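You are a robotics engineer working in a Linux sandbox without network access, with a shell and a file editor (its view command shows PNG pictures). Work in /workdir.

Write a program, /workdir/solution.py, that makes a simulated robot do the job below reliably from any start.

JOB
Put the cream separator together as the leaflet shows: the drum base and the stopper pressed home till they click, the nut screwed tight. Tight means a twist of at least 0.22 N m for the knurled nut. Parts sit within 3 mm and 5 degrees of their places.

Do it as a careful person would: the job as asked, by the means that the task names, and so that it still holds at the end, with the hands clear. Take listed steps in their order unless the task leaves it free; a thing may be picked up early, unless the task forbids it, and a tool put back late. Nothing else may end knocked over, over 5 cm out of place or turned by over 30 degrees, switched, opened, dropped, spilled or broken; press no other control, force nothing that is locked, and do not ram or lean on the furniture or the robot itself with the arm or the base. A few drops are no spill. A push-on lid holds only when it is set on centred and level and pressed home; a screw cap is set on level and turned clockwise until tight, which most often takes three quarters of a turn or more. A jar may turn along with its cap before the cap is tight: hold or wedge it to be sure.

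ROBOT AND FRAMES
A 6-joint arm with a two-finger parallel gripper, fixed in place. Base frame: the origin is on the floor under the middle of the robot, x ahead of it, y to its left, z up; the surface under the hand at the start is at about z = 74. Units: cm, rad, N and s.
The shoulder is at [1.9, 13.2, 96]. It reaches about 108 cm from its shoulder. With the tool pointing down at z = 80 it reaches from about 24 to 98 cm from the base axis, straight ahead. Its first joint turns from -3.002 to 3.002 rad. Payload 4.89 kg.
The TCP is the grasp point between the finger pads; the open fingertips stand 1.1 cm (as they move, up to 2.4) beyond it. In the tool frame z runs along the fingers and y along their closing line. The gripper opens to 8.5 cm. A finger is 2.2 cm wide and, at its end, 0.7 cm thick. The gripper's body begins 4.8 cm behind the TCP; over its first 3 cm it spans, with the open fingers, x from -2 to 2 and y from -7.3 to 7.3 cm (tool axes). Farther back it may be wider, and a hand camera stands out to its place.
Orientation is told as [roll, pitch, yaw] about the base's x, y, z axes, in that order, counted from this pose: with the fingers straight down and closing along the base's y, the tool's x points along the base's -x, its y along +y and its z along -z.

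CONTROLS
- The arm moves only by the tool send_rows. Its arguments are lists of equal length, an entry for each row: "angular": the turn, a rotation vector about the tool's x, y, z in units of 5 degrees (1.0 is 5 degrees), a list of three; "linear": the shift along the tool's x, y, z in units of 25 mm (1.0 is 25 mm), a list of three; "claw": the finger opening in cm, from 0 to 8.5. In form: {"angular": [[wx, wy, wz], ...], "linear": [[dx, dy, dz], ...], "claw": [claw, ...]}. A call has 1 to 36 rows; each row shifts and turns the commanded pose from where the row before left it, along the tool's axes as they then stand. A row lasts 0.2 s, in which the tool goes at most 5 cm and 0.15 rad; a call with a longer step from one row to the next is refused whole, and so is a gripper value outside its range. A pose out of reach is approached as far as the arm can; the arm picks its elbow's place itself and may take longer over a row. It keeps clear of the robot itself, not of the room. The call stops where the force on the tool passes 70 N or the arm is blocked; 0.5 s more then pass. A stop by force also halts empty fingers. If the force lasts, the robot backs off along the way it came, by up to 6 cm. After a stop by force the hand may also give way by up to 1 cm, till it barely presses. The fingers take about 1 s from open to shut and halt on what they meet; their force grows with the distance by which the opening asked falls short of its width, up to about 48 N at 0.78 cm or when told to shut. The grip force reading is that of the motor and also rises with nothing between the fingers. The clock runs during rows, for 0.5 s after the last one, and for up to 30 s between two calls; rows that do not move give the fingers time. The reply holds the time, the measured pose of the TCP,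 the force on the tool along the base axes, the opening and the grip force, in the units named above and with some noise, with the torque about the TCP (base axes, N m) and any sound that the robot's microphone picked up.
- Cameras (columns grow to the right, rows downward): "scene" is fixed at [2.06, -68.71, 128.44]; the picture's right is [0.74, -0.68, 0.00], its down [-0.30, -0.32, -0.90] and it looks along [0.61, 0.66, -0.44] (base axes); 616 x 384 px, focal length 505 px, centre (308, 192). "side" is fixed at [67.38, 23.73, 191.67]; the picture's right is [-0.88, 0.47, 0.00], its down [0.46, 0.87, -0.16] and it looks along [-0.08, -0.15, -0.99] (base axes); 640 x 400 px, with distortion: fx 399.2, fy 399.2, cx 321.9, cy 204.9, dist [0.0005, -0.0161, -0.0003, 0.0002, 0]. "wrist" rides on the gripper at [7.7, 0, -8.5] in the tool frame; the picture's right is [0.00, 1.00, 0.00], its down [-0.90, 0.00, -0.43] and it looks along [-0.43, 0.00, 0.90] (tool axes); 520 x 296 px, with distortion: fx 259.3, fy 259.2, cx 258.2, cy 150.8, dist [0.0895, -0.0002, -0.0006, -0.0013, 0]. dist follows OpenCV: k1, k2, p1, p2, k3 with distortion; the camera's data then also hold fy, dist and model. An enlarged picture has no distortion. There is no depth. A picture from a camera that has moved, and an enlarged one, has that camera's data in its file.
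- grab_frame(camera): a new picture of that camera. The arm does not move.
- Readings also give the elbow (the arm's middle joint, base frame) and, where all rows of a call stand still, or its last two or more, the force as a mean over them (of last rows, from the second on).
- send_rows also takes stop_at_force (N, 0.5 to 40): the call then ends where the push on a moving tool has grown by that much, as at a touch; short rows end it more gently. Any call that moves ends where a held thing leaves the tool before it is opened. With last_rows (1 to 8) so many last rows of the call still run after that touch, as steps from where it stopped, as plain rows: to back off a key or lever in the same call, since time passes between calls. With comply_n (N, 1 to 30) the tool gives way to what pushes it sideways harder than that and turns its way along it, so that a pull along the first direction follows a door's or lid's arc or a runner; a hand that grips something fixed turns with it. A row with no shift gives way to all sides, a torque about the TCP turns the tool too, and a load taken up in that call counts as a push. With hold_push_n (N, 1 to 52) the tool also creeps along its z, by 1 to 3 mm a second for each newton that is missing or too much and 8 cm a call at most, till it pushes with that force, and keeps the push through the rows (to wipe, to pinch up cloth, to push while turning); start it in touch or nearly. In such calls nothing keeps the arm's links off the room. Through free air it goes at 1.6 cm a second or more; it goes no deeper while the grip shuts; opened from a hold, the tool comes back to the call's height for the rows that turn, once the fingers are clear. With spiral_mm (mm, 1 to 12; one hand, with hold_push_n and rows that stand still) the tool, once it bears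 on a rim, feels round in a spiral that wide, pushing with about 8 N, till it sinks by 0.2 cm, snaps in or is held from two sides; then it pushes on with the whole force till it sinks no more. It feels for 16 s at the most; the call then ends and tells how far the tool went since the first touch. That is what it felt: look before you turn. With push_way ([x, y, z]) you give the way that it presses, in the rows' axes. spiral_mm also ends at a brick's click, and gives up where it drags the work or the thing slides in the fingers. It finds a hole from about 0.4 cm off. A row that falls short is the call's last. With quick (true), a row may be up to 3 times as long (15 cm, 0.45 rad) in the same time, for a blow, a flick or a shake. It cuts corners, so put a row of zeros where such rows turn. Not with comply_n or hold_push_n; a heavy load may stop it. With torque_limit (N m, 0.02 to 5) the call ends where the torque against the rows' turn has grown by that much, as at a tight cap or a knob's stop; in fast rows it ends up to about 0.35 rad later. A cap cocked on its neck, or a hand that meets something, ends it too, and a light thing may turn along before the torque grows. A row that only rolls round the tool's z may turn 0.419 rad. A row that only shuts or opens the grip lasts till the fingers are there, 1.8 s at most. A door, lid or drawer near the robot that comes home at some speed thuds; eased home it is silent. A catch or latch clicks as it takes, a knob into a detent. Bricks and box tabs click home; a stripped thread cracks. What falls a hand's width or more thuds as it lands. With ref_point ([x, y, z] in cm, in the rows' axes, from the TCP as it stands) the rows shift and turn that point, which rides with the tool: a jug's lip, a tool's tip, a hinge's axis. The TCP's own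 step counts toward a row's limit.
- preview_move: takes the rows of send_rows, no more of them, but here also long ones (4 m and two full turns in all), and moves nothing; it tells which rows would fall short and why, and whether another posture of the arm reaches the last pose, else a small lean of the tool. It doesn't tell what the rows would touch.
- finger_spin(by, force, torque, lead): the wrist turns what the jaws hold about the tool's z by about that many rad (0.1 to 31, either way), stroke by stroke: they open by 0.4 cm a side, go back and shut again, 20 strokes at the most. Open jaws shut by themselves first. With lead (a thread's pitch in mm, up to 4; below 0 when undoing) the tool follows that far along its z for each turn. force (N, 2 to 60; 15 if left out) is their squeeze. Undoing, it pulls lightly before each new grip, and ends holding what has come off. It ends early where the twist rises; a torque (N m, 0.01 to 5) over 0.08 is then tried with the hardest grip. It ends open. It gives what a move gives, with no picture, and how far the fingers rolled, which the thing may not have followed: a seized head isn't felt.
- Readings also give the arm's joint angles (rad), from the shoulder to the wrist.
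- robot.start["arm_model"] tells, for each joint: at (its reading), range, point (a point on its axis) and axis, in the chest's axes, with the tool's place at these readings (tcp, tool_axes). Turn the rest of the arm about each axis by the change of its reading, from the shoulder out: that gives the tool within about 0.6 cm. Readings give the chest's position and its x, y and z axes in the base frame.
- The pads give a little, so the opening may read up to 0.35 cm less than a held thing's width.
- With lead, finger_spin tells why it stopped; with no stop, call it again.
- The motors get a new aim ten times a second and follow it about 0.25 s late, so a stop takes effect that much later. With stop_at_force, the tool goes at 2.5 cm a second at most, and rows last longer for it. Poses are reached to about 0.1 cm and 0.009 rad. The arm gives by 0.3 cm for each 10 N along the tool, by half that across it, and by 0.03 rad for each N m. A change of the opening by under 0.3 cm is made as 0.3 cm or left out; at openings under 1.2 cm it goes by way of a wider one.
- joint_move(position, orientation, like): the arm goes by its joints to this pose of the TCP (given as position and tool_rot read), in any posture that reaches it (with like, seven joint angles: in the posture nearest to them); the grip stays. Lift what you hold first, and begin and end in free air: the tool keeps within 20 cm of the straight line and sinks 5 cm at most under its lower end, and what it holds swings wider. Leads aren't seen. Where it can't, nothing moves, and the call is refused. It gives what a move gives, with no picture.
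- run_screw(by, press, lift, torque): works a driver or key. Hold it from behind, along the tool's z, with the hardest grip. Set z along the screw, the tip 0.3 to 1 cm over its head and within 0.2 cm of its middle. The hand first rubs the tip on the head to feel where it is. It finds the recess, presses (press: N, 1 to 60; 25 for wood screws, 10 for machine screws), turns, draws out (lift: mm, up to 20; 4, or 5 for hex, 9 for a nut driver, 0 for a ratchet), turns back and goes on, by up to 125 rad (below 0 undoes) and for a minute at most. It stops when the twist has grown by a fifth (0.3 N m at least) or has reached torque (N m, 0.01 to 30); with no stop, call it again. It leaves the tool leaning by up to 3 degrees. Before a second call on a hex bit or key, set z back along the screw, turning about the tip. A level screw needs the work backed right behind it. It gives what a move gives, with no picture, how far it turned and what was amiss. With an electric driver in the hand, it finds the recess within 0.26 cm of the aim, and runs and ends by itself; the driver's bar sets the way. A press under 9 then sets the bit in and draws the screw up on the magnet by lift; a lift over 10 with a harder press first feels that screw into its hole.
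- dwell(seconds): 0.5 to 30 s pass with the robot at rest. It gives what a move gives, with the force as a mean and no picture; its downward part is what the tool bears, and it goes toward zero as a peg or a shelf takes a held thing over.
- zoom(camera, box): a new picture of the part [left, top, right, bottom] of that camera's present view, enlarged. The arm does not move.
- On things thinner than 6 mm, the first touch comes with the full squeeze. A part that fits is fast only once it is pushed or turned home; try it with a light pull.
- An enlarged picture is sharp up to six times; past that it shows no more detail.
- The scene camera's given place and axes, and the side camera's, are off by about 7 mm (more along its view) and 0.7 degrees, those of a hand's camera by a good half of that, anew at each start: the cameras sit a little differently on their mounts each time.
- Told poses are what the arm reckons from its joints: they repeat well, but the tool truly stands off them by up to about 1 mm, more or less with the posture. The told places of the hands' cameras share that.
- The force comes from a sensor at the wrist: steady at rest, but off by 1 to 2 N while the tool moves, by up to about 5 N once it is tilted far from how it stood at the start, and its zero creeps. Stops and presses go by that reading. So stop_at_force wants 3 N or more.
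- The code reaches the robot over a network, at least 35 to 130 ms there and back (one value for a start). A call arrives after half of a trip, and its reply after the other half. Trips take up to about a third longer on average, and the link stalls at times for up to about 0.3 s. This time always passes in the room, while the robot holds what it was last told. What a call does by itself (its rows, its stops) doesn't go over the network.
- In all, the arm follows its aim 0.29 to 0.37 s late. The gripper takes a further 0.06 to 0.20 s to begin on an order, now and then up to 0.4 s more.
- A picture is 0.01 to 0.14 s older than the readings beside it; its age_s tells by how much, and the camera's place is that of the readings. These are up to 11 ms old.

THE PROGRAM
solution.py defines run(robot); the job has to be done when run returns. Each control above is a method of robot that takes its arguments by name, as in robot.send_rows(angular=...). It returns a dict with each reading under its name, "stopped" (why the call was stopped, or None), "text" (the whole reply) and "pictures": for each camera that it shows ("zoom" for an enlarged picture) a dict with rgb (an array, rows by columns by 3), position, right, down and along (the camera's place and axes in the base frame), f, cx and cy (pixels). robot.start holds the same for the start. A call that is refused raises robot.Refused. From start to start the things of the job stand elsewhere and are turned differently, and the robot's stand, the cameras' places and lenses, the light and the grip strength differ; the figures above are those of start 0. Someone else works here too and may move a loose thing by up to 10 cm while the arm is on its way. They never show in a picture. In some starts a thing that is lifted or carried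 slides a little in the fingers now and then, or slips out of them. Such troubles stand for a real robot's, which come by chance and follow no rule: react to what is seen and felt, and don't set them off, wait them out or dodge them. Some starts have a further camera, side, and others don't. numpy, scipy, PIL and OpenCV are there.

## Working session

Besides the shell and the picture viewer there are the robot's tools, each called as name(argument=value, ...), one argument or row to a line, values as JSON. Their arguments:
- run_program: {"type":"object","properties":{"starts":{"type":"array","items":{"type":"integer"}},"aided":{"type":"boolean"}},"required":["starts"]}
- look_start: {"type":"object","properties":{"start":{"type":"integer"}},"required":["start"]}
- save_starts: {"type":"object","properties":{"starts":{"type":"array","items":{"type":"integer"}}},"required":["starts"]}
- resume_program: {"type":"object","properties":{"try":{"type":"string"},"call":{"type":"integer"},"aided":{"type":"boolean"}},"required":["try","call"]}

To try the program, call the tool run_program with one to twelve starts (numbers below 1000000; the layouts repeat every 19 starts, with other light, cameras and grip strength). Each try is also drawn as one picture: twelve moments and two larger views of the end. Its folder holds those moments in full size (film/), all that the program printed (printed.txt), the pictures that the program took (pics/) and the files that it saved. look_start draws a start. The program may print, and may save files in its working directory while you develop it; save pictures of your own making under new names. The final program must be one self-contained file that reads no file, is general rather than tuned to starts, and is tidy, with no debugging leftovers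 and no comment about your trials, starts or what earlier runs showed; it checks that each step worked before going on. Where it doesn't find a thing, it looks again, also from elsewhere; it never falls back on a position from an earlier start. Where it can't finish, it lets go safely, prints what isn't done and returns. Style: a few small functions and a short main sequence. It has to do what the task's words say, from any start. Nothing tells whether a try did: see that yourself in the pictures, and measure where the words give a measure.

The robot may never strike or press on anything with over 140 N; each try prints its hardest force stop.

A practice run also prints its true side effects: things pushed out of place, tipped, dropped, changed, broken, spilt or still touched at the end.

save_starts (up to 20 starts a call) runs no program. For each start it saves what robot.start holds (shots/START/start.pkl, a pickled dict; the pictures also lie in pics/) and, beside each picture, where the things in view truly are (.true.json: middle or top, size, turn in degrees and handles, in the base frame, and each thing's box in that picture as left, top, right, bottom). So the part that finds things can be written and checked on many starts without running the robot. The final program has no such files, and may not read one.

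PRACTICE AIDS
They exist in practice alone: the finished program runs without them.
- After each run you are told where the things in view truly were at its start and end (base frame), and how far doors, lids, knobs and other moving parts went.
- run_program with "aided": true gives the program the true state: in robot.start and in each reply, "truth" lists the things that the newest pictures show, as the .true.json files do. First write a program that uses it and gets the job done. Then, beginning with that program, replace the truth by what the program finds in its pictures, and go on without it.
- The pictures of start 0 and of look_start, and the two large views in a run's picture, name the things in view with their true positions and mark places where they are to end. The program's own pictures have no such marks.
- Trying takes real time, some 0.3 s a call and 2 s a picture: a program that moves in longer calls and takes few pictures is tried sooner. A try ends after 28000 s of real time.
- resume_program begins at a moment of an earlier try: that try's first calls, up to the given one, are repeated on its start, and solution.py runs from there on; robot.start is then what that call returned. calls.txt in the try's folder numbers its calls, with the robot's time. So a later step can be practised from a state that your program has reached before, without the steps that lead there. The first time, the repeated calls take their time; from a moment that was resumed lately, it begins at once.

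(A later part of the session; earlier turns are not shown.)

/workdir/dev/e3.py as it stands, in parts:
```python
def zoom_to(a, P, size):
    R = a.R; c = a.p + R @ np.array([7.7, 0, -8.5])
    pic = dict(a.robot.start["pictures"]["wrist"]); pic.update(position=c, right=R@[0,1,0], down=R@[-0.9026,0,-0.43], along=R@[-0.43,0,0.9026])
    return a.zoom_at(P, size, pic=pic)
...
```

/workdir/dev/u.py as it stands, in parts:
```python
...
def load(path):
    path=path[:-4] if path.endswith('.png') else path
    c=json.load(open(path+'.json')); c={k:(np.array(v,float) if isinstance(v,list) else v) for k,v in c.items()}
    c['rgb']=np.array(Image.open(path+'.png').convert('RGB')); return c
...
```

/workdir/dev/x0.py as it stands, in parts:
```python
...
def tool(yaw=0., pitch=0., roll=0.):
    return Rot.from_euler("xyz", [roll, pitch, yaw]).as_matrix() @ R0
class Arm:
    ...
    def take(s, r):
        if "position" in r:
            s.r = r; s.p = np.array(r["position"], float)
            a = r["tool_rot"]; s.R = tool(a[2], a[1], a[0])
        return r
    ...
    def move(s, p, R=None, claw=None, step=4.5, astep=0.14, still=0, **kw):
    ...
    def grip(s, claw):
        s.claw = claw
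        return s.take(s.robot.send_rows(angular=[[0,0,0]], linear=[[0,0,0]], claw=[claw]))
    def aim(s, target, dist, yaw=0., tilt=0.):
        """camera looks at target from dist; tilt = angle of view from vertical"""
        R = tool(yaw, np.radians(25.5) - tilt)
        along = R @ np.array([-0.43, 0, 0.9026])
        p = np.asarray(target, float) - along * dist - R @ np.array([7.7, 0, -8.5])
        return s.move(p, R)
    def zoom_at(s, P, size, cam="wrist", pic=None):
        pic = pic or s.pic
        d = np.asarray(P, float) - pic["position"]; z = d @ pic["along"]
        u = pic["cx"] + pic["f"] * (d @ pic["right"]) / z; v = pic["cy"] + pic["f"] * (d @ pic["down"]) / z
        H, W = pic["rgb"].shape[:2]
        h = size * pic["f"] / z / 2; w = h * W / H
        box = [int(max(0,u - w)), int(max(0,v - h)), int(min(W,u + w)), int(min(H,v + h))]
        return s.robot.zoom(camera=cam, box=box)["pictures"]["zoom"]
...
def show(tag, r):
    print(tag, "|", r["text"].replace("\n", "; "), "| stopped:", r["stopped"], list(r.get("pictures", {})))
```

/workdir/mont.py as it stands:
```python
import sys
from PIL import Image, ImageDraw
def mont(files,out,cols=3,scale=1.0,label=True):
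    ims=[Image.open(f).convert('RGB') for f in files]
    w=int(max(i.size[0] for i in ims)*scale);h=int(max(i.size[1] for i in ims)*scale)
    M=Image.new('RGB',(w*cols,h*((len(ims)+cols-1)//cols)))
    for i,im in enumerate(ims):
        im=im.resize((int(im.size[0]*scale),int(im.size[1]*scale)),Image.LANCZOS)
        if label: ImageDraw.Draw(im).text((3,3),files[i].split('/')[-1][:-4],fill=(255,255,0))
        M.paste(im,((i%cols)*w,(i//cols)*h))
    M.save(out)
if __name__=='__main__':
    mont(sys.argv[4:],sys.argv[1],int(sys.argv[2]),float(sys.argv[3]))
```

View /workdir/pics/a.png

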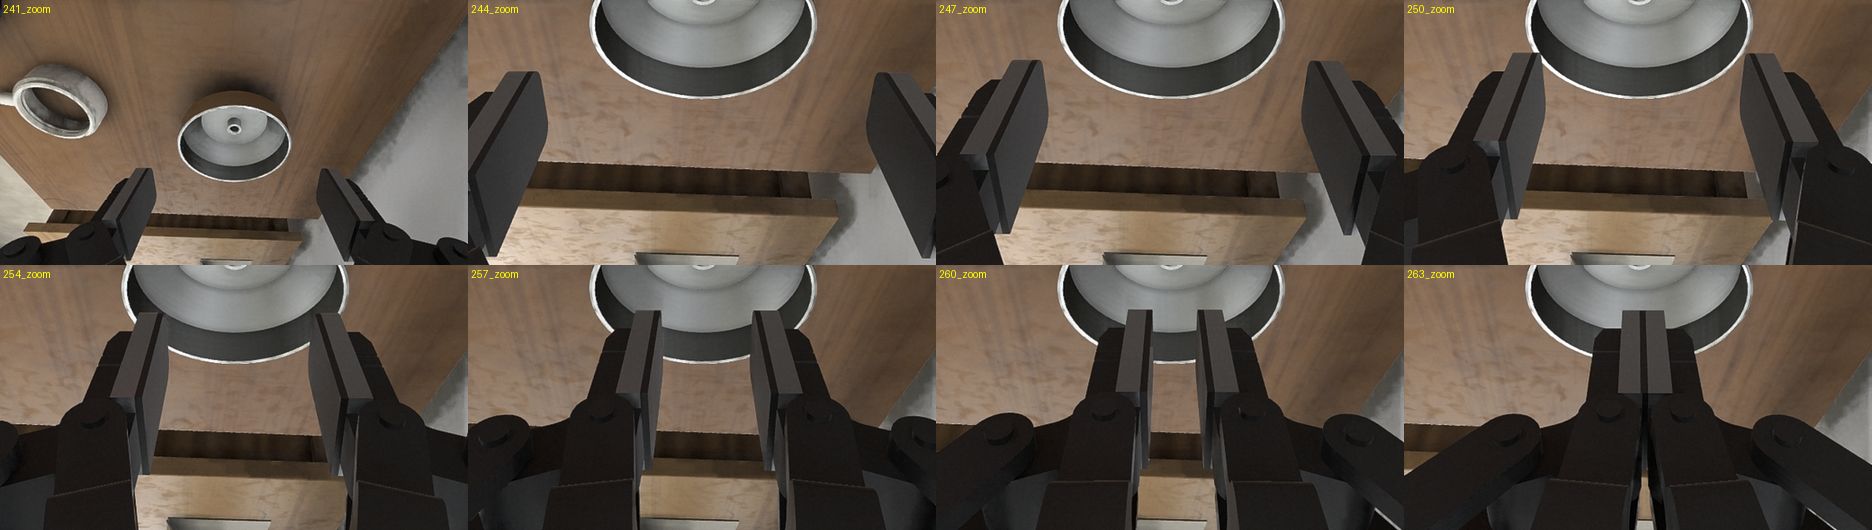

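```bash
cd /workdir; cat > dev/meas.py <<'E'
import pickle, numpy as np, cv2
from scipy.spatial.transform import Rotation as Rot
from scipy.optimize import least_squares
class V:
    def __init__(s,pic):
        s.C0=Rot.from_matrix(np.array([pic['right'],pic['down'],pic['along']]).T).as_matrix(); s.p0=np.array(pic['position'])
        s.f,s.c=pic['f'],np.array([pic['cx'],pic['cy']]); s.rgb=pic['rgb']
        g=cv2.GaussianBlur(np.sqrt(s.rgb.astype(np.float32)/255),(0,0),0.8)
        s.gx=cv2.Sobel(g,cv2.CV_32F,1,0)/8; s.gy=cv2.Sobel(g,cv2.CV_32F,0,1)/8
        s.set(np.zeros(6))
    def set(s,m): s.C=s.C0@Rot.from_rotvec(m[3:]).as_matrix(); s.p=s.p0+s.C0@m[:3]
    def proj(s,P):
        q=(P-s.p)@s.C; return q[...,:2]/q[...,2:]*s.f+s.c-0.5
    def resp(s,uv,n):
        sh=uv.shape[:-1]; m=uv.reshape(sh[0],-1,2).astype(np.float32)
        gx=cv2.remap(s.gx,m,None,cv2.INTER_LINEAR).reshape(sh+(3,)); gy=cv2.remap(s.gy,m,None,cv2.INTER_LINEAR).reshape(sh+(3,))
        a=np.linalg.norm(gx*n[...,:1]+gy*n[...,1:],axis=-1); t=np.linalg.norm(-gx*n[...,1:]+gy*n[...,:1],axis=-1)
        return np.maximum(a-t,0)
def circ(xy,r,z,th):
    return np.stack([xy[0]+r*np.cos(th),xy[1]+r*np.sin(th),z+0*th+0*r],-1)
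def pn(v,xy,r,z,th):
    a=v.proj(circ(xy,r,z,th)); t=v.proj(circ(xy,r,z,th+1e-3))-a; t/=np.linalg.norm(t,axis=-1,keepdims=True)
    return a,np.stack([t[...,1],-t[...,0]],-1)
TH=np.linspace(0,2*np.pi,90,endpoint=False)
def search(v,xy,cs,rng=45):
    A=[pn(v,xy,r,z,TH[::2]) for r,z in cs]; a=np.concatenate([x[0] for x in A]); n=np.concatenate([x[1] for x in A])
    g=np.stack(np.meshgrid(np.arange(-rng,rng+1),np.arange(-rng,rng+1)),-1).reshape(-1,2)
    s=np.minimum(v.resp(a[:,None]+g,n[:,None]),0.04).mean(0); return g[s.argmax()]
def edges(v,a,n,w):
    t=np.arange(-w,w+.01,.5); s=v.resp(a[:,None]+t[None,:,None]*n[:,None],n[:,None])
    k=(s*(1-0.5*(t/w)**2))[:,1:-1].argmax(1)+1; i=np.arange(len(a)); y0,y1,y2=s[i,k-1],s[i,k],s[i,k+1]
    ok=(y1>=y0)&(y1>=y2)&(y1>0.012); d=t[k]+0.25*(y0-y2)/np.minimum(y0-2*y1+y2,-1e-9)
    return a+d[:,None]*n,ok
XY=dict(housing=[53.0,6.4],base=[58.7,15.6],disc=[48.5,29.9],top=[48.4,21.4],ring=[59.7,40.6],block=[60.1,49.3],hood=[69.4,23.4],nut=[40,10],skim=[43.95,-13.1],cream=[51.25,-28],chamber=[68.1,-1.3],float=[67.5,15],bowl=[76.3,-30.3])
def loadv():
    L=pickle.load(open('runs/005_start0/log.pkl','rb')); return [(n,V(p)) for n,p,r in L if n!='fing']
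def bundle(VS,CS,XY,m,ws=(5,3,2),first=False,fixm=False):
    names=list(CS)
    for it,w in enumerate(ws):
        obs=[]
        for n,v in VS:
            if n not in CS: continue
            v.set(m); sh=search(v,XY[n],CS[n]) if first and it==0 else 0
            for j,(r,z) in enumerate(CS[n]):
                a,nn=pn(v,XY[n],r,z,TH); e,ok=edges(v,a+sh,nn,w); obs.append((n,v,j,TH[ok],e[ok],nn[ok]))
        x0=np.concatenate([m]+[np.r_[XY[n],np.ravel(CS[n])] for n in names])
        def un(x):
            k=6;xy={};cs={}
            for n in names: xy[n]=x[k:k+2]; cs[n]=x[k+2:k+2+2*len(CS[n])].reshape(-1,2); k+=2+2*len(CS[n])
            return (m if fixm else x[:6]),xy,cs
        def res(x,split=False):
            mm,xy,cs=un(x); out=[]
            for n,v in VS:
                if n in CS: v.set(mm)
            for n,v,j,th,e,nn in obs: out.append(((v.proj(circ(xy[n],*cs[n][j],th))-e)*nn).sum(1))
            return out if split else np.concatenate(out+[(x-x0)*0.1])
        x=least_squares(res,x0,loss='soft_l1',f_scale=0.7,x_scale=np.r_[[1]*3,[.02]*3,np.ones(len(x0)-6)],max_nfev=25).x
        m,xy,CS=un(x); XY={**XY,**xy}
    R=res(x,True)
    for n in names:
        print(n,XY[n].round(2),' '.join('(%.2f,%.2f|%d%% %.1f)'%(r,z-74,np.mean([len(o[3]) for o in obs if o[0]==n and o[2]==j])/.9,np.median(np.abs(np.concatenate([q for q,o in zip(R,obs) if o[0]==n and o[2]==j]+[[0]])))) for j,(r,z) in enumerate(CS[n])))
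    print('mount',m.round(4)); return m,XY,CS
E
cat > dev/m1.py <<'E'
from meas import *
VS=loadv()
CS=dict(disc=[(0.93,78.1),(1.42,78.1)],top=[(0.93,78.9),(1.42,78.9)],hood=[(0.93,80),(1.75,80)],float=[(2.25,75.6)],bowl=[(8,81)],chamber=[(5.4,77.8)],ring=[(3.0,76.05),(3.4,76.05)])
m,XY,CS=bundle(VS,CS,XY,np.zeros(6),ws=(5,6,4,3),first=True)
pickle.dump((m,XY),open('dev/m1.pkl','wb'))
E
time PYTHONPATH=dev python3 dev/m1.py; python3 - <<'E'
import pickle, numpy as np
L=pickle.load(open('/workdir/runs/005_start0/log.pkl','rb'))
for n,p,r in L[-7:]: print(p['position'],p['along'],p['right'],r['position'],r['tool_rot'],r['joint angles'],r['force'],r['wrist_torque'])
E
```

```text
[ 74.43  -4.98 102.94] [ 0.0509 -0.7064 -0.706 ] [ 9.973e-01  7.270e-02 -8.000e-04] [75.18, -15.02, 97.52] [-0.002, -0.342, -1.497] [-0.297, 0.518, 0.0, 1.414, 2.059, 1.89, 1.182] [-0.7, -0.7, 0.2] [0.14, -0.11, 0.08]
[ 74.43  -4.98 102.95] [ 0.0509 -0.7064 -0.706 ] [ 9.974e-01  7.270e-02 -7.000e-04] [75.18, -15.02, 97.52] [-0.002, -0.342, -1.497] [-0.297, 0.518, 0.0, 1.414, 2.059, 1.89, 1.182] [-0.6, -0.5, 0.1] [0.1, -0.09, 0.07]
[ 74.43  -4.98 102.95] [ 0.0509 -0.7064 -0.706 ] [ 9.973e-01  7.270e-02 -7.000e-04] [75.18, -15.02, 97.53] [0.0, -0.342, -1.497] [-0.297, 0.518, 0.0, 1.414, 2.059, 1.89, 1.182] [-0.7, -0.6, 0.0] [0.11, -0.1, 0.08]
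[ 74.43  -4.98 102.95] [ 0.051  -0.7064 -0.7059] [ 9.973e-01  7.270e-02 -6.000e-04] [75.18, -15.02, 97.53] [0.0, -0.342, -1.497] [-0.297, 0.518, 0.0, 1.414, 2.059, 1.89, 1.182] [-0.6, -0.7, 0.1] [0.13, -0.09, 0.08]
[ 74.43  -4.98 102.95] [ 0.0509 -0.7065 -0.7059] [ 9.973e-01  7.270e-02 -7.000e-04] [75.18, -15.02, 97.53] [0.0, -0.342, -1.497] [-0.297, 0.518, 0.0, 1.414, 2.059, 1.89, 1.182] [-0.7, -0.8, 0.1] [0.15, -0.1, 0.08]
[ 74.43  -4.98 102.95] [ 0.0509 -0.7064 -0.7059] [ 9.973e-01  7.270e-02 -7.000e-04] [75.18, -15.02, 97.53] [0.0, -0.342, -1.497] [-0.297, 0.518, 0.0, 1.414, 2.059, 1.89, 1.182] [-0.8, -0.8, 0.0] [0.15, -0.11, 0.08]
[ 74.43  -4.98 102.95] [ 0.0509 -0.7064 -0.7059] [ 9.973e-01  7.270e-02 -7.000e-04] [75.18, -15.02, 97.53] [0.0, -0.342, -1.497] [-0.297, 0.518, 0.0, 1.414, 2.059, 1.89, 1.182] [-0.6, -0.5, 0.1] [0.11, -0.09, 0.08]Traceback (most recent call last):
  File "/workdir/dev/m1.py", line 1, in <module>
    from meas import *
  File "/workdir/dev/meas.py", line 1, in <module>
    import pickle, numpy as np, cv2
ModuleNotFoundError: No module named 'cv2'

real	0m0.067s
user	0m0.086s
sys	0m0.021s
```

```bash
cd /workdir; echo $PYTHONPATH; time python3 dev/m1.py
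```

```text
disc [48.56 29.93] (0.95,4.24|86% 0.4) (1.40,4.24|87% 0.4)
top [48.4  21.44] (0.96,5.02|91% 0.2) (1.40,5.03|89% 0.2)
hood [69.42 23.47] (0.95,6.12|91% 0.2) (1.80,6.12|87% 0.2)
float [67.45 15.  ] (2.24,1.67|73% 0.3)
bowl [ 76.32 -30.33] (7.98,7.09|85% 0.2)
chamber [68.15 -1.29] (5.39,3.89|85% 0.4)
ring [59.66 40.62] (2.93,2.11|83% 0.4) (3.39,2.11|81% 0.3)
mount [-0.2768  0.4626 -0.4687  0.0045 -0.0006 -0.0036]
real	0m3.525s
user	0m4.814s
sys	0m0.561s
```

```bash
cd /workdir; cat > dev/m2.py <<'E'
from meas import *
VS=loadv(); m,XY=pickle.load(open('dev/m1.pkl','rb'))
for n,v in VS: v.set(m)
# centres by symmetric voting
def hough(n,xy,rs,zs,th=TH[::2]):
    S=0
    for k,v in VS:
        if k!=n: continue
        a,nn=pn(v,xy,rs[None,:,None],zs[:,None,None],th[None,None,:])
        S=S+np.minimum(v.resp(a.reshape(len(zs),-1,2),nn.reshape(len(zs),-1,2)).reshape(a.shape[:-1]),0.03).mean(-1)
    return S/5/0.03
G=dict(housing=(4.9,(82,87)),base=(3.8,(75,76.5)),block=(1.4,(76,79)),nut=(1.7,(75,76)),skim=(4.6,(79.7,80.1)),cream=(4.6,(78.1,78.5)))
for n,(r,zr) in G.items():
    best=(0,)
    for step,span in((0.2,4),(0.05,3)):
        c=np.array(XY[n])
        for dx in np.arange(-span,span+1)*step:
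            for dy in np.arange(-span,span+1)*step:
                S=hough(n,c+[dx,dy],np.arange(r-.5,r+.5,.04),np.arange(*zr,.08),TH[::6])
                if S.max()>best[0]: best=(S.max(),c+[dx,dy],np.unravel_index(S.argmax(),S.shape))
        XY[n]=best[1]
    print(n,best)
from scipy.ndimage import maximum_filter
H=dict(housing=(7.5,14),base=(4.2,8.5),disc=(3,4.6),top=(3,5.4),ring=(3.8,2.5),block=(1.8,4.5),hood=(3.8,6.5),nut=(2.2,2.2),skim=(5.8,6.3),cream=(5.8,4.7),chamber=(5.8,4.3),float=(2.7,2),bowl=(8.3,7.5))
for n,(R,Z) in H.items():
    rs=np.arange(.2,R,.02); zs=np.arange(73.9,74+Z,.04)
    S=hough(n,XY[n],rs,zs); pk=(S==maximum_filter(S,(5,5)))&(S>0.2)
    o=sorted([(S[i,j],rs[j],zs[i]-74.1) for i,j in zip(*np.nonzero(pk))])[::-1][:16]
    print(n,' '.join('(%.2f,%.2f|%.2f)'%(r,z,s) for s,r,z in o))
pickle.dump((m,XY),open('dev/m2.pkl','wb'))
E
time python3 dev/m2.py
```

```text
Traceback (most recent call last):
  File "/workdir/dev/m2.py", line 19, in <module>
    S=hough(n,c+[dx,dy],np.arange(r-.5,r+.5,.04),np.arange(*zr,.08),TH[::6])
  File "/workdir/dev/m2.py", line 9, in hough
    a,nn=pn(v,xy,rs[None,:,None],zs[:,None,None],th[None,None,:])
         ~~^^^^^^^^^^^^^^^^^^^^^^^^^^^^^^^^^^^^^^^^^^^^^^^^^^^^^^
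  File "/workdir/dev/meas.py", line 22, in pn
    a=v.proj(circ(xy,r,z,th)); t=v.proj(circ(xy,r,z,th+1e-3))-a; t/=np.linalg.norm(t,axis=-1,keepdims=True)
             ~~~~^^^^^^^^^^^
  File "/workdir/dev/meas.py", line 20, in circ
    return np.stack([xy[0]+r*np.cos(th),xy[1]+r*np.sin(th),z+0*th+0*r],-1)
           ~~~~~~~~^^^^^^^^^^^^^^^^^^^^^^^^^^^^^^^^^^^^^^^^^^^^^^^^^^^^^^^
ValueError: all input arrays must have the same shape

real	0m0.565s
user	0m0.528s
sys	0m0.236s
```

```bash
cd /workdir; sed -i 's/return np.stack(\[xy\[0\]+r\*np.cos(th),xy\[1\]+r\*np.sin(th),z+0\*th+0\*r\],-1)/return np.stack(np.broadcast_arrays(xy[0]+r*np.cos(th),xy[1]+r*np.sin(th),z),-1)/' dev/meas.py; time python3 dev/m2.py
```

```text
housing (np.float64(0.7654496508862461), array([53.95,  5.5 ]), (np.int64(2), np.int64(3)))
base (np.float64(0.8709198151314039), array([58.75, 15.6 ]), (np.int64(9), np.int64(12)))
block (np.float64(0.7546314849191329), array([60.2, 49.1]), (np.int64(14), np.int64(12)))
nut (np.float64(0.8820952606166533), array([40.2 ,  9.55]), (np.int64(4), np.int64(12)))
skim (np.float64(1.0000000000000007), array([ 43.9, -13.1]), (np.int64(2), np.int64(10)))
cream (np.float64(0.9491353329922627), array([ 51.25, -28.05]), (np.int64(2), np.int64(9)))
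housing (4.50,8.08|0.71) (4.56,8.32|0.68) (4.66,7.64|0.66) (4.52,7.72|0.66) (4.72,7.76|0.65) (4.36,8.56|0.64) (4.70,8.28|0.64) (4.38,7.80|0.63) (4.52,8.76|0.63) (4.86,8.12|0.62) (4.06,8.56|0.62) (4.38,8.96|0.61) (4.26,7.92|0.61) (4.94,7.56|0.61) (4.08,8.20|0.60) (4.84,8.48|0.60)
base (0.70,7.88|0.90) (3.80,1.64|0.88) (2.60,0.80|0.77) (2.64,0.68|0.77) (3.60,1.56|0.76) (1.26,2.44|0.75) (3.56,1.36|0.73) (3.64,1.32|0.73) (1.26,2.32|0.73) (3.48,1.44|0.71) (3.58,1.80|0.67) (0.88,6.56|0.65) (0.90,7.64|0.61) (0.92,2.48|0.58) (3.48,0.56|0.57) (3.46,1.92|0.55)
disc (0.96,4.16|1.00) (1.40,4.16|0.99) (0.70,4.40|0.92) (2.88,2.20|0.64) (0.72,3.88|0.54) (0.98,3.72|0.49) (0.98,3.60|0.47) (1.08,4.48|0.44) (1.40,3.72|0.39) (1.24,3.84|0.38) (0.68,3.32|0.36) (1.12,3.76|0.35) (0.34,3.00|0.33) (0.94,2.88|0.31) (0.88,2.44|0.31) (0.84,2.60|0.30)
top (0.98,4.92|1.00) (0.96,4.96|1.00) (0.96,4.92|1.00) (0.96,4.88|1.00) (0.94,4.92|1.00) (1.40,4.96|0.97) (2.88,2.20|0.91) (0.68,4.40|0.77) (0.70,4.60|0.63) (0.92,4.40|0.56) (0.82,4.52|0.54) (1.38,4.00|0.52) (0.76,5.12|0.48) (0.96,5.28|0.45) (1.42,4.52|0.39) (1.18,5.16|0.36)
ring (3.38,2.00|0.94) (2.94,2.04|0.91) (3.40,1.64|0.71) (2.96,1.60|0.70) (3.20,1.44|0.51) (2.98,1.24|0.48) (3.06,1.36|0.46) (3.40,1.24|0.44) (2.94,2.36|0.40) (3.18,1.76|0.38) (3.04,2.32|0.36) (2.50,0.92|0.35) (3.14,2.32|0.33) (3.00,0.44|0.33) (3.46,0.60|0.32) (2.58,1.60|0.31)
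block (0.68,3.00|1.00) (1.40,3.00|0.90) (1.40,0.80|0.36) (0.68,2.44|0.34) (0.66,2.16|0.34) (1.42,2.24|0.29) (0.64,3.52|0.28) (1.44,2.44|0.28) (0.62,3.80|0.28) (0.20,3.52|0.26) (0.64,1.72|0.25) (1.42,1.28|0.25) (1.58,1.04|0.25) (1.42,1.48|0.24) (0.40,1.96|0.23) (0.26,2.12|0.23)
hood (0.98,6.04|1.00) (0.98,6.00|1.00) (0.96,6.04|1.00) (0.96,6.00|1.00) (0.94,6.08|1.00) (0.94,6.04|1.00) (0.94,6.00|1.00) (0.92,6.04|1.00) (1.78,6.00|0.94) (3.38,2.84|0.75) (1.82,4.96|0.59) (0.92,5.68|0.54) (0.96,5.16|0.38) (1.82,5.52|0.36) (1.10,4.16|0.33) (3.42,0.12|0.30)
nut (0.92,1.24|0.96) (1.68,1.24|0.92) (1.70,0.00|0.46) (0.88,0.12|0.40) (0.94,0.04|0.39) (0.38,0.64|0.34) (0.90,2.00|0.33) (1.74,0.36|0.32) (0.90,0.36|0.31) (0.88,1.72|0.30) (0.58,1.64|0.27) (0.68,1.52|0.27) (0.56,0.84|0.26) (1.26,1.68|0.25) (1.62,2.04|0.25) (0.58,0.44|0.25)
skim (4.48,5.72|1.00) (4.98,5.56|0.91) (4.80,5.80|0.86) (5.42,5.00|0.85) (4.26,4.60|0.82) (5.30,5.24|0.79) (4.22,5.08|0.74) (4.48,4.32|0.68) (4.50,4.84|0.66) (5.02,5.00|0.66) (4.58,4.32|0.65) (5.32,-0.20|0.65) (4.42,5.36|0.62) (4.70,4.16|0.60) (4.78,4.12|0.58) (4.68,4.60|0.58)
cream (4.48,4.16|0.96) (5.00,3.96|0.93) (4.24,3.04|0.82) (5.42,3.40|0.82) (5.32,3.64|0.80) (4.78,4.20|0.80) (5.30,-0.16|0.73) (4.50,3.36|0.70) (4.58,2.64|0.69) (4.20,3.52|0.69) (4.86,3.80|0.68) (4.18,3.72|0.66) (4.24,3.84|0.65) (4.58,3.00|0.63) (4.30,3.92|0.63) (4.52,3.12|0.63)
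chamber (0.52,1.32|1.00) (0.52,1.28|1.00) (0.50,1.36|1.00) (0.50,1.32|1.00) (0.50,1.28|1.00) (0.48,1.36|1.00) (0.48,1.32|1.00) (0.48,1.28|1.00) (0.46,1.36|1.00) (0.46,1.32|1.00) (0.46,1.28|1.00) (0.46,1.24|1.00) (0.44,1.32|1.00) (0.44,1.28|1.00) (0.42,1.28|1.00) (2.90,1.88|0.99)
float (2.40,1.40|0.96) (2.24,1.56|0.83) (2.42,0.16|0.50) (2.36,1.68|0.43) (2.26,1.24|0.43) (2.62,0.80|0.22)
bowl (7.58,6.92|0.99) (8.00,7.00|0.99) (8.00,6.96|0.99) (8.00,6.92|0.99) (7.98,7.08|0.99) (7.98,7.04|0.99) (7.98,7.00|0.99) (7.98,6.96|0.99) (7.98,6.92|0.99) (7.96,7.08|0.99) (7.96,7.04|0.99) (7.96,7.00|0.99) (7.96,6.96|0.99) (7.94,7.04|0.99) (7.94,7.00|0.99) (0.70,2.64|0.98)
real	0m18.191s
user	0m16.619s
sys	0m2.412s
```

```bash
cd /workdir; F=(runs/005_start0/pics/0*_zoom.png); python3 mont.py pics/a.png 3 1.25 ${F[@]:0:5} ${F[7]}
```

```text
(no output)
```

View /workdir/pics/a.png

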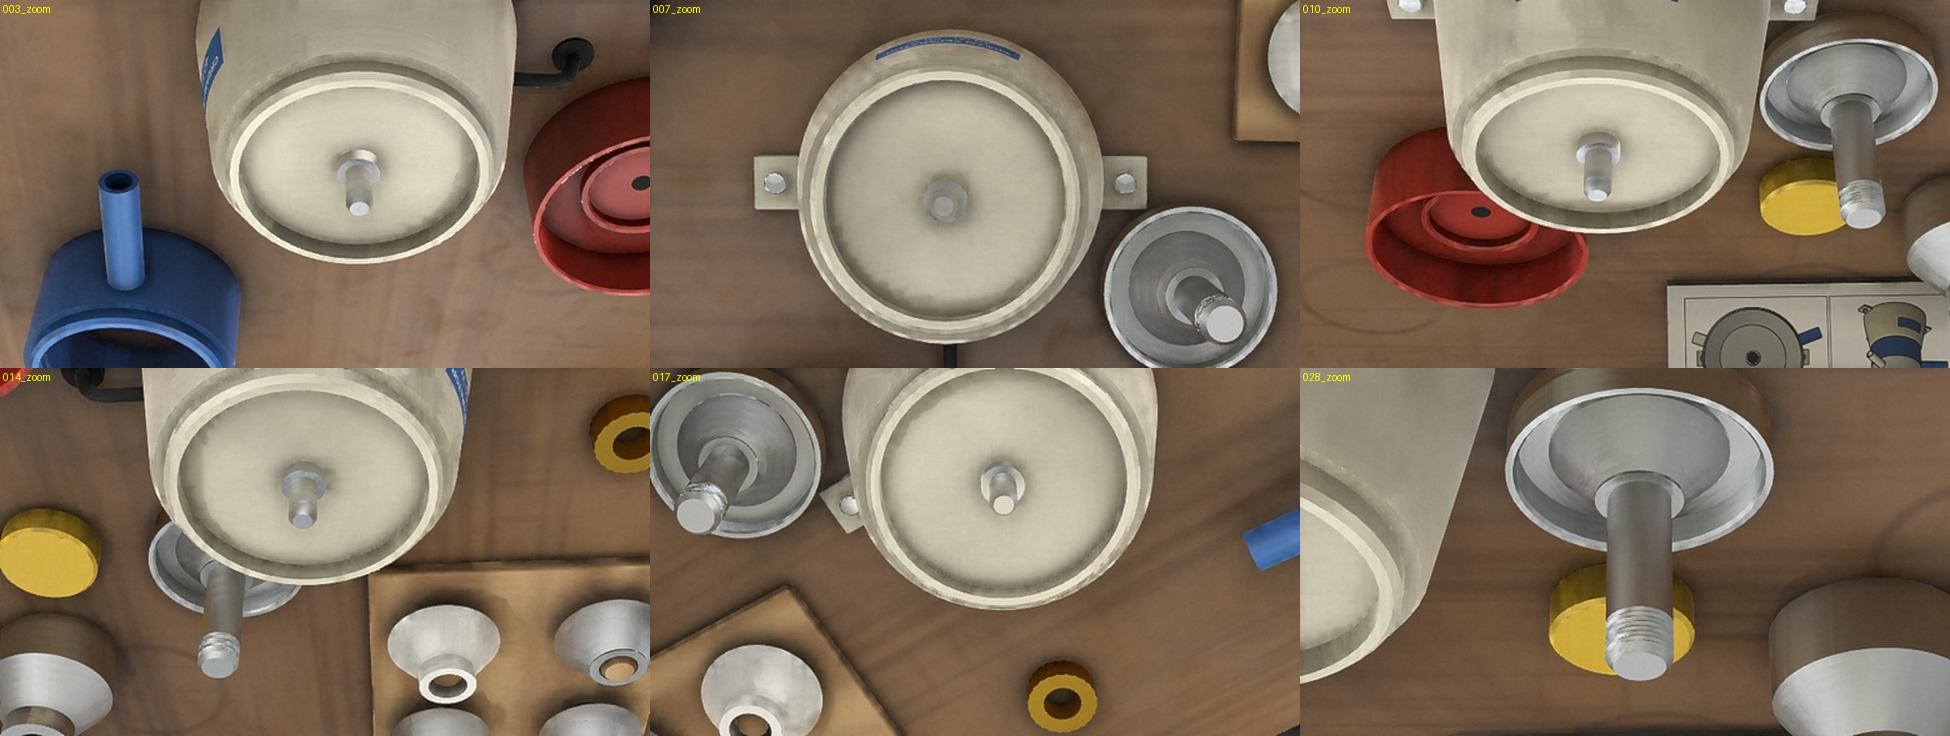

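```bash
cd /workdir; cat >> dev/meas.py <<'E'
def tri(vs,uvs):
    A=0;b=0
    for v,uv in zip(vs,uvs):
        d=v.C@np.r_[(np.array(uv)+.5-v.c)/v.f,1]; d/=np.linalg.norm(d); M=np.eye(3)-np.outer(d,d); A=A+M; b=b+M@v.p
    return np.linalg.solve(A,b)
def hough(VS,n,xy,rs,zs,th=TH[::2],cap=0.06):
    S=0
    for k,v in VS:
        if k!=n: continue
        a,nn=pn(v,xy,rs[None,:,None],zs[:,None,None],th[None,None,:])
        S=S+np.minimum(v.resp(a.reshape(len(zs),-1,2),nn.reshape(len(zs),-1,2)).reshape(a.shape[:-1]),cap).mean(-1)
    return S/5/cap
E
cat > dev/m3.py <<'E'
from meas import *
from scipy.ndimage import maximum_filter
VS=loadv(); m,XY=pickle.load(open('dev/m2.pkl','rb'))
for n,v in VS: v.set(m)
vs=[v for n,v in VS if n=='housing']
P=tri(vs,np.array([(358,208),(294,205),(297,195),(302,520-368),(353,504-368)])/1.25); print(P); XY['housing']=P[:2]
H=dict(housing=(7.5,12),chamber=(5.8,4.3),bowl=(8.3,7.5))
for n,(R,Z) in H.items():
    rs=np.arange(.2,R,.02); zs=np.arange(73.9,74+Z,.04)
    S=hough(VS,n,XY[n],rs,zs); pk=(S==maximum_filter(S,(9,9)))&(S>0.12)
    o=sorted([(S[i,j],rs[j],zs[i]-74.1) for i,j in zip(*np.nonzero(pk))])[::-1][:22]
    print(n,' '.join('(%.2f,%.2f|%.2f)'%(r,z,s) for s,r,z in o))
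pickle.dump((m,XY),open('dev/m3.pkl','wb'))
# lugs, tubes
print('lug bolts',tri([vs[1],vs[2]],np.array([(775-650,183),(1410-1300,4)])/1.25),tri([vs[1],vs[2]],np.array([(1125-650,183),(1795-1300,5)])/1.25))
print('collar',tri(vs[:1]+vs[2:4],np.array([(358,172),(298,155),(303,487-368)])/1.25))
E
time python3 dev/m3.py
```

```text
[53.99323874  5.02574209 84.10148273]
housing (4.48,8.56|0.98) (5.00,8.36|0.80) (0.34,10.04|0.73) (4.78,8.56|0.69) (5.06,7.88|0.59) (4.54,7.68|0.58) (5.30,8.04|0.54) (4.14,8.04|0.52) (5.64,7.40|0.49) (4.56,7.36|0.48) (0.80,8.24|0.41) (5.88,6.32|0.40) (5.00,7.44|0.39) (5.06,7.16|0.38) (5.98,5.68|0.36) (0.50,9.88|0.35) (6.22,4.56|0.30) (6.16,6.16|0.29) (6.74,1.28|0.29) (6.72,1.68|0.29) (6.30,3.96|0.29) (6.62,2.24|0.28)
chamber (0.48,1.32|1.00) (0.48,1.28|1.00) (0.46,1.32|1.00) (0.46,1.28|1.00) (2.90,1.88|0.91) (5.06,3.68|0.89) (5.38,3.80|0.84) (2.64,1.64|0.77) (2.50,1.32|0.73) (2.92,1.36|0.67) (2.68,1.08|0.65) (5.44,3.36|0.52) (2.62,2.16|0.47) (5.44,0.08|0.40) (5.06,1.24|0.37) (5.72,0.52|0.35) (0.30,3.92|0.34) (2.38,2.36|0.34) (0.44,3.28|0.33) (4.94,3.16|0.33) (5.42,0.88|0.31) (4.72,1.56|0.29)
bowl (7.96,7.00|0.98) (7.62,6.96|0.98) (0.80,2.80|0.94) (1.10,2.80|0.70) (7.66,3.88|0.64) (5.16,1.24|0.60) (1.18,1.36|0.48) (0.78,1.32|0.48) (1.06,1.04|0.44) (0.64,1.00|0.43) (1.16,1.80|0.41) (0.76,0.76|0.39) (5.32,0.16|0.38) (0.24,2.16|0.38) (1.52,1.72|0.36) (0.36,3.60|0.34) (0.72,3.88|0.34) (0.24,3.00|0.34) (0.20,3.28|0.34) (8.30,4.56|0.33) (7.14,5.88|0.32) (1.06,3.72|0.32)
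lug bolts [53.95522809 -2.71695753 74.80079943] [53.94292462 12.83252185 74.76444138]
collar [54.01120038  5.0535581  82.29920594]
real	0m7.650s
user	0m6.505s
sys	0m1.674s
```

```bash
cd /workdir; cat > dev/m4.py <<'E'
from meas import *
VS=loadv(); m,XY=pickle.load(open('dev/m3.pkl','rb'))
CS=dict(housing=[(4.48,8.56),(4.78,8.56),(5.0,8.36),(.34,10.04),(.8,8.24),(5.3,8.04),(5.06,7.88),(4.54,7.68)],
base=[(.7,7.88),(3.8,1.62),(3.6,1.6),(2.62,.75),(1.26,2.4),(3.48,.56),(.9,2.45)],disc=[(.96,4.16),(1.4,4.16),(.7,4.4),(2.88,2.2)],top=[(.96,4.92),(1.4,4.92),(2.88,2.2),(1.4,4.05)],
ring=[(3.38,2.02),(2.94,2.02),(3.4,1.64),(2.96,1.62)],block=[(.68,3),(1.4,3),(1.4,.8)],hood=[(.96,6),(1.8,6),(3.38,2.84),(1.82,4.96),(3.4,.05)],nut=[(.92,1.22),(1.68,1.22),(1.7,0)],
skim=[(4.48,5.75),(4.8,5.8),(4.98,5.56),(5.42,5.0),(5.3,5.24),(4.24,4.6),(5.35,0)],cream=[(4.48,4.16),(4.78,4.2),(5,3.96),(5.42,3.4),(5.3,3.64),(4.24,3.04),(5.35,0)],
chamber=[(.47,1.3),(2.9,1.88),(5.08,3.72),(5.38,3.8),(2.64,1.64),(2.5,1.32),(5.42,.08)],float=[(2.4,1.4),(2.24,1.56),(2.4,.16)],bowl=[(7.98,7),(7.62,6.96),(.8,2.8),(1.1,2.8),(7.66,3.88),(5.16,1.24)])
CS={k:[(r,z+74.1) for r,z in v] for k,v in CS.items()}
m,XY,CS=bundle(VS,CS,XY,m,ws=(3,2,2))
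pickle.dump((m,XY,CS),open('dev/m4.pkl','wb'))
E
time python3 dev/m4.py; cat > dev/e4.py <<'E'
def zoom_to(a, P, size):
    R = a.R; c = a.p + R @ np.array([7.7, 0, -8.5])
    pic = dict(a.robot.start["pictures"]["wrist"]); pic.update(position=c, right=R@[0,1,0], down=R@[-0.9026,0,-0.43], along=R@[-0.43,0,0.9026])
    return a.zoom_at(P, size, pic=pic)
def run(robot):
    a = Arm(robot)
    # fingertip length against opening, on bare table
    a.move([62,-14,100], tool(0))
    for w in (8.5,7,5.5,4,2.5,1.2,0):
        a.grip(w); a.move([62,-15,77.2], tool(0), still=2)
        f0=a.r["force"]; p0=a.p.copy()
        r=a.move([62,-15,74.5], tool(0), step=0.1, stop_at_force=3)
        print(w, p0, f0, r["position"], r["force"], r["stopped"], r["t"])
        r=a.take(robot.dwell(seconds=1)); print("   ", r["position"], r["mean force"])
        if w==8.5: show("zero", a.move(a.p,a.R)); show("zero", a.move(a.p,a.R))
        a.move(a.p+[0,0,1.5])
    a.move([62,-15,105]); a.grip(8.5)
    for n,P,s,yaw,d in [("disc",[40.2,38.6,77],7,0.9,36),("cream",[51.3,-28,76],12,-0.6,36),("bowl",[76.3,-30.3,77.5],12,-0.5,40),("hood",[69.4,23.4,77],9,1.5,34),("stopper",[68.8,48.4,75],8,1.3,30)]:
        a.move([a.p[0],a.p[1],105]); a.move([P[0]-20*np.cos(yaw),P[1]-20*np.sin(yaw),105],tool(yaw,-0.8))
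        a.aim(P, d, yaw, np.radians(68)); a.move(a.p,a.R); zoom_to(a,P,s); print(n,a.p)
E
cat dev/x0.py dev/e4.py > solution.py
```

```text
housing [54.    5.02] (4.47,8.65|83% 0.2) (4.78,8.66|68% 0.2) (4.99,8.46|71% 0.2) (0.34,10.15|82% 0.3) (0.81,8.35|54% 0.2) (5.29,8.15|40% 0.5) (5.05,7.98|50% 0.5) (4.53,7.78|41% 0.5)
base [58.75 15.59] (0.69,7.98|76% 0.2) (3.79,1.68|73% 0.2) (3.59,1.67|65% 0.2) (2.59,0.86|60% 0.2) (1.25,2.54|60% 0.2) (3.48,0.67|45% 0.3) (0.90,2.55|45% 0.3)
disc [48.56 29.93] (0.95,4.24|72% 0.4) (1.40,4.24|75% 0.4) (0.70,4.50|65% 0.2) (2.87,2.28|52% 0.4)
top [48.4  21.44] (0.96,5.02|86% 0.2) (1.40,5.02|85% 0.2) (2.87,2.27|58% 0.4) (1.40,4.14|40% 0.2)
ring [59.66 40.62] (3.38,2.12|78% 0.3) (2.93,2.12|75% 0.4) (3.39,1.78|47% 0.4) (2.94,1.76|54% 0.4)
block [60.2  49.09] (0.67,3.09|64% 0.5) (1.40,3.09|63% 0.5) (1.41,0.94|26% 0.5)
hood [69.42 23.46] (0.95,6.12|83% 0.2) (1.80,6.11|75% 0.2) (3.39,2.89|60% 0.2) (1.80,5.00|43% 0.2) (3.41,0.22|23% 0.2)
nut [40.21  9.56] (0.91,1.35|58% 0.5) (1.67,1.34|54% 0.5) (1.70,0.10|22% 0.5)
skim [ 43.91 -13.06] (4.47,5.85|83% 0.2) (4.78,5.86|66% 0.2) (4.98,5.67|74% 0.2) (5.39,5.07|63% 0.2) (5.31,5.38|38% 0.5) (4.26,4.67|56% 0.2) (5.39,0.05|40% 0.2)
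cream [ 51.23 -28.05] (4.46,4.29|71% 0.3) (4.78,4.29|62% 0.2) (4.98,4.10|75% 0.2) (5.38,3.50|65% 0.2) (5.33,3.73|48% 0.4) (4.26,3.09|60% 0.3) (5.36,0.06|38% 0.3)
chamber [68.14 -1.29] (0.48,1.41|76% 0.3) (2.90,1.98|80% 0.4) (5.05,3.78|67% 0.3) (5.38,3.89|73% 0.3) (2.63,1.73|53% 0.5) (2.50,1.44|64% 0.4) (5.41,0.16|37% 0.4)
float [67.46 14.99] (2.39,1.52|73% 0.3) (2.24,1.67|64% 0.2) (2.40,0.22|37% 0.3)
bowl [ 76.32 -30.32] (7.97,7.09|74% 0.2) (7.61,7.07|81% 0.2) (0.75,2.93|85% 0.2) (1.09,2.90|76% 0.1) (7.61,4.10|59% 0.2) (5.18,1.30|59% 0.1)
mount [-0.2272  0.4361 -0.4277  0.0038 -0.0019 -0.0025]
real	0m21.912s
user	0m25.536s
sys	0m0.552s
```

run_program(
  starts=[0],
)

```text
start 0: the program crashed; ended at 80 s after 50 calls; force stops 0; side effects: none; picture: runs/006_start0/film.png
truly, at the start (base frame, cm): sealing ring middle [59.7, 40.6, 75.9], turned -94.0 degrees; cone disc middle [40.4, 47.1, 77.1], turned -91.0 degrees; cone disc middle [40.2, 38.6, 77.1], turned -91.0 degrees; cone disc middle [40.0, 30.1, 77.1], turned -91.0 degrees; cone disc middle [39.9, 21.6, 77.1], turned -91.0 degrees; cone disc middle [48.9, 46.9, 77.1], turned -91.0 degrees; cone disc middle [48.7, 38.4, 77.1], turned -91.0 degrees; cone disc middle [48.5, 29.9, 77.1], turned -91.0 degrees; top disc middle [48.4, 21.4, 77.5], turned -91.0 degrees; drum hood middle [69.4, 23.4, 77.0], turned -169.0 degrees; skim milk spout middle [43.9, -10.1, 76.9], turned 91.0 degrees; cream spout middle [49.0, -28.0, 76.1], turned 180.0 degrees; float chamber middle [68.1, -1.3, 75.9], turned -83.0 degrees; yellow float middle [67.5, 15.0, 74.8], turned 91.0 degrees; milk bowl middle [76.3, -30.3, 77.5], turned -106.0 degrees; drum base middle [58.7, 15.6, 77.9], turned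 100.0 degrees
truly, at the end (base frame, cm): sealing ring middle [59.7, 40.6, 75.9], turned -94.0 degrees; cone disc middle [40.4, 47.1, 77.1], turned -91.0 degrees; cone disc middle [40.2, 38.6, 77.1], turned -91.0 degrees; cone disc middle [40.0, 30.1, 77.1], turned -91.0 degrees; cone disc middle [39.9, 21.6, 77.1], turned -91.0 degrees; cone disc middle [48.9, 46.9, 77.1], turned -91.0 degrees; cone disc middle [48.7, 38.4, 77.1], turned -91.0 degrees; cone disc middle [48.5, 29.9, 77.1], turned -91.0 degrees; top disc middle [48.4, 21.4, 77.5], turned -91.0 degrees; drum hood middle [69.4, 23.4, 77.0], turned -169.0 degrees; skim milk spout middle [43.9, -10.1, 76.9], turned 91.0 degrees; cream spout middle [49.0, -28.0, 76.1], turned 180.0 degrees; float chamber middle [68.1, -1.3, 75.9], turned -83.0 degrees; yellow float middle [67.5, 15.0, 74.8], turned 91.0 degrees; milk bowl middle [76.3, -30.3, 77.5], turned -106.0 degrees; drum base middle [58.7, 15.6, 77.9], turned 100.0 degrees
es on the row's line, as far along as the tool got 23.0
    [61.95, -15.05, 75.68] [0.33, 0.14, 0.53]
5.5 [ 62.02 -14.96  77.2 ] [0.4, 0.1, -0.9] [62.02, -14.98, 76.05] [-0.3, 0.1, 0.6] stopped in row 14: the force on the tool changed by as much as was asked; the commanded pose now lies on the row's line, as far along as the tool got 31.5
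    [62.02, -14.98, 76.05] [-0.1, 0.15, 0.69]
4 [ 61.96 -15.03  77.23] [0.3, 0.3, 0.5] [61.96, -15.01, 76.29] [-0.1, 0.2, 0.6] stopped in row 11: the force on the tool changed by as much as was asked; the commanded pose now lies on the row's line, as far along as the tool got 39.6
    [61.96, -15.01, 76.29] [0.04, 0.11, 0.63]
2.5 [ 61.97 -15.    77.26] [0.0, 0.0, 0.7] [61.97, -14.99, 76.43] [0.2, 0.3, 0.7] stopped in row 11: the force on the tool changed by as much as was asked; the commanded pose now lies on the row's line, as far along as the tool got 47.4
    [61.97, -14.99, 76.43] [-0.07, 0.17, 0.71]
1.2 [ 62.02 -14.97  77.22] [0.0, -0.1, 0.6] [62.02, -14.95, 76.47] [0.5, -0.1, 0.7] stopped in row 10: the force on the tool changed by as much as was asked; the commanded pose now lies on the row's line, as far along as the tool got 55.3
    [62.02, -14.95, 76.47] [0.28, -0.1, 0.54]
0 [ 62.07 -15.03  77.23] [0.2, 0.1, 0.6] [62.08, -15.05, 76.43] [0.2, 0.0, 1.2] stopped in row 10: the force on the tool changed by as much as was asked; the commanded pose now lies on the row's line, as far along as the tool got 63.1
    [62.08, -15.05, 76.43] [0.0, 0.06, 1.13]
disc [ 27.67  22.71 102.51]
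Traceback (most recent call last):
  File "solution.py", line 72, in run
    a.aim(P, d, yaw, np.radians(68)); a.move(a.p,a.R); zoom_to(a,P,s); print(n,a.p)
                                                       ~~~~~~~^^^^^^^
  File "solution.py", line 56, in zoom_to
    return a.zoom_at(P, size, pic=pic)
           ~~~~~~~~~^^^^^^^^^^^^^^^^^^
  File "solution.py", line 48, in zoom_at
    return s.robot.zoom(camera=cam, box=box)["pictures"]["zoom"]
           ~~~~~~~~~~~~^^^^^^^^^^^^^^^^^^^^^
Refused: -8869 is not a number from 0 to 520
```

```bash
cd /workdir; head -c 2500 runs/006_start0/printed.txt; tail -8 runs/006_start0/calls.txt
```

```text
8.5 [ 62.02 -15.01  77.21] [0.3, -0.2, 0.3] [62.05, -15.0, 75.12] [0.4, -0.5, 1.0] stopped in row 24: the force on the tool changed by as much as was asked; the commanded pose now lies on the row's line, as far along as the tool got 11.8
    [62.05, -15.0, 75.13] [0.35, -0.21, 0.8]
zero | t: 14.3; position: [62.05, -15.0, 75.13]; tool_rot: [0.0, -0.002, 0.0]; force: [0.3, -0.1, 1.0]; mean force: [0.38, -0.15, 0.75]; wrist_torque: [-0.01, 0.03, 0.01]; width: 8.52; grip_force: 0.1; joint angles: [-0.496, 0.592, 0.0, 1.932, 2.525, 1.569, -0.494]; elbow: [27.19, -10.58, 131.29]; joints allow a turn about the tool's z of: [3.491, -2.443]; chest position: [-0.02, 0.0, 95.99]; chest axes: [[1.0, 0.0, 0.0], [0.0, 1.0, 0.0], [0.0, 0.0, 1.0]] | stopped: None []
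zero | t: 15.3; position: [62.05, -15.0, 75.13]; tool_rot: [0.0, -0.002, 0.0]; force: [0.5, 0.0, 0.6]; mean force: [0.33, -0.11, 0.81]; wrist_torque: [-0.02, 0.07, 0.01]; width: 8.52; grip_force: 0.1; joint angles: [-0.496, 0.592, 0.0, 1.932, 2.525, 1.569, -0.494]; elbow: [27.19, -10.58, 131.29]; joints allow a turn about the tool's z of: [3.491, -2.443]; chest position: [-0.02, 0.0, 95.99]; chest axes: [[1.0, 0.0, 0.0], [0.0, 1.0, 0.0], [0.0, 0.0, 1.0]] | stopped: None []
7 [ 61.96 -15.08  77.23] [0.7, 0.3, -0.5] [61.95, -15.05, 75.68] [0.4, 0.2, 0.5] stopped in row 18: the force on the tool changed by as much as was asked; the commanded pose now lies on the row's line, as far along as the tool got 23.0
    [61.95, -15.05, 75.68] [0.33, 0.14, 0.53]
5.5 [ 62.02 -14.96  77.2 ] [0.4, 0.1, -0.9] [62.02, -14.98, 76.05] [-0.3, 0.1, 0.6] stopped in row 14: the force on the tool changed by as much as was asked; the commanded pose now lies on the row's line, as far along as the tool got 31.5
    [62.02, -14.98, 76.05] [-0.1, 0.15, 0.69]
4 [ 61.96 -15.03  77.23] [0.3, 0.3, 0.5] [61.96, -15.01, 76.29] [-0.1, 0.2, 0.6] stopped in row 11: the force on the tool changed by as much as was asked; the commanded pose now lies on the row's line, as far along as the tool got 39.6
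    [61.96, -15.01, 76.29] [0.04, 0.11, 0.63]
2.5 [ 61.97 -15.    77.26] [0.0, 0.0, 0.7] [61.97, -14.99, 76.43] [0.2, 0.3, 0.7] stopped in row 11: the force on the tool changed by as much as was asked; the commanded pose now lies on the row's line, as far along as the tool got 47.4
    [61.97, -14.99, 76.43] [-0.07, 0.17, 0.71]
1.2 [ 62.02 -14.97  77.22] [0.0, -0.1, 0.6] [62.02, -14.95, 76.47] [0.5, -0.1, 0.7] stopped in row 10: the force on the tool ch42 73.9 s send_rows
43 74.9 s send_rows
44 75.8 s send_rows
45 75.9 s zoom
46 76.8 s send_rows
47 77.9 s send_rows
48 78.9 s send_rows
49 79.8 s send_rows
```

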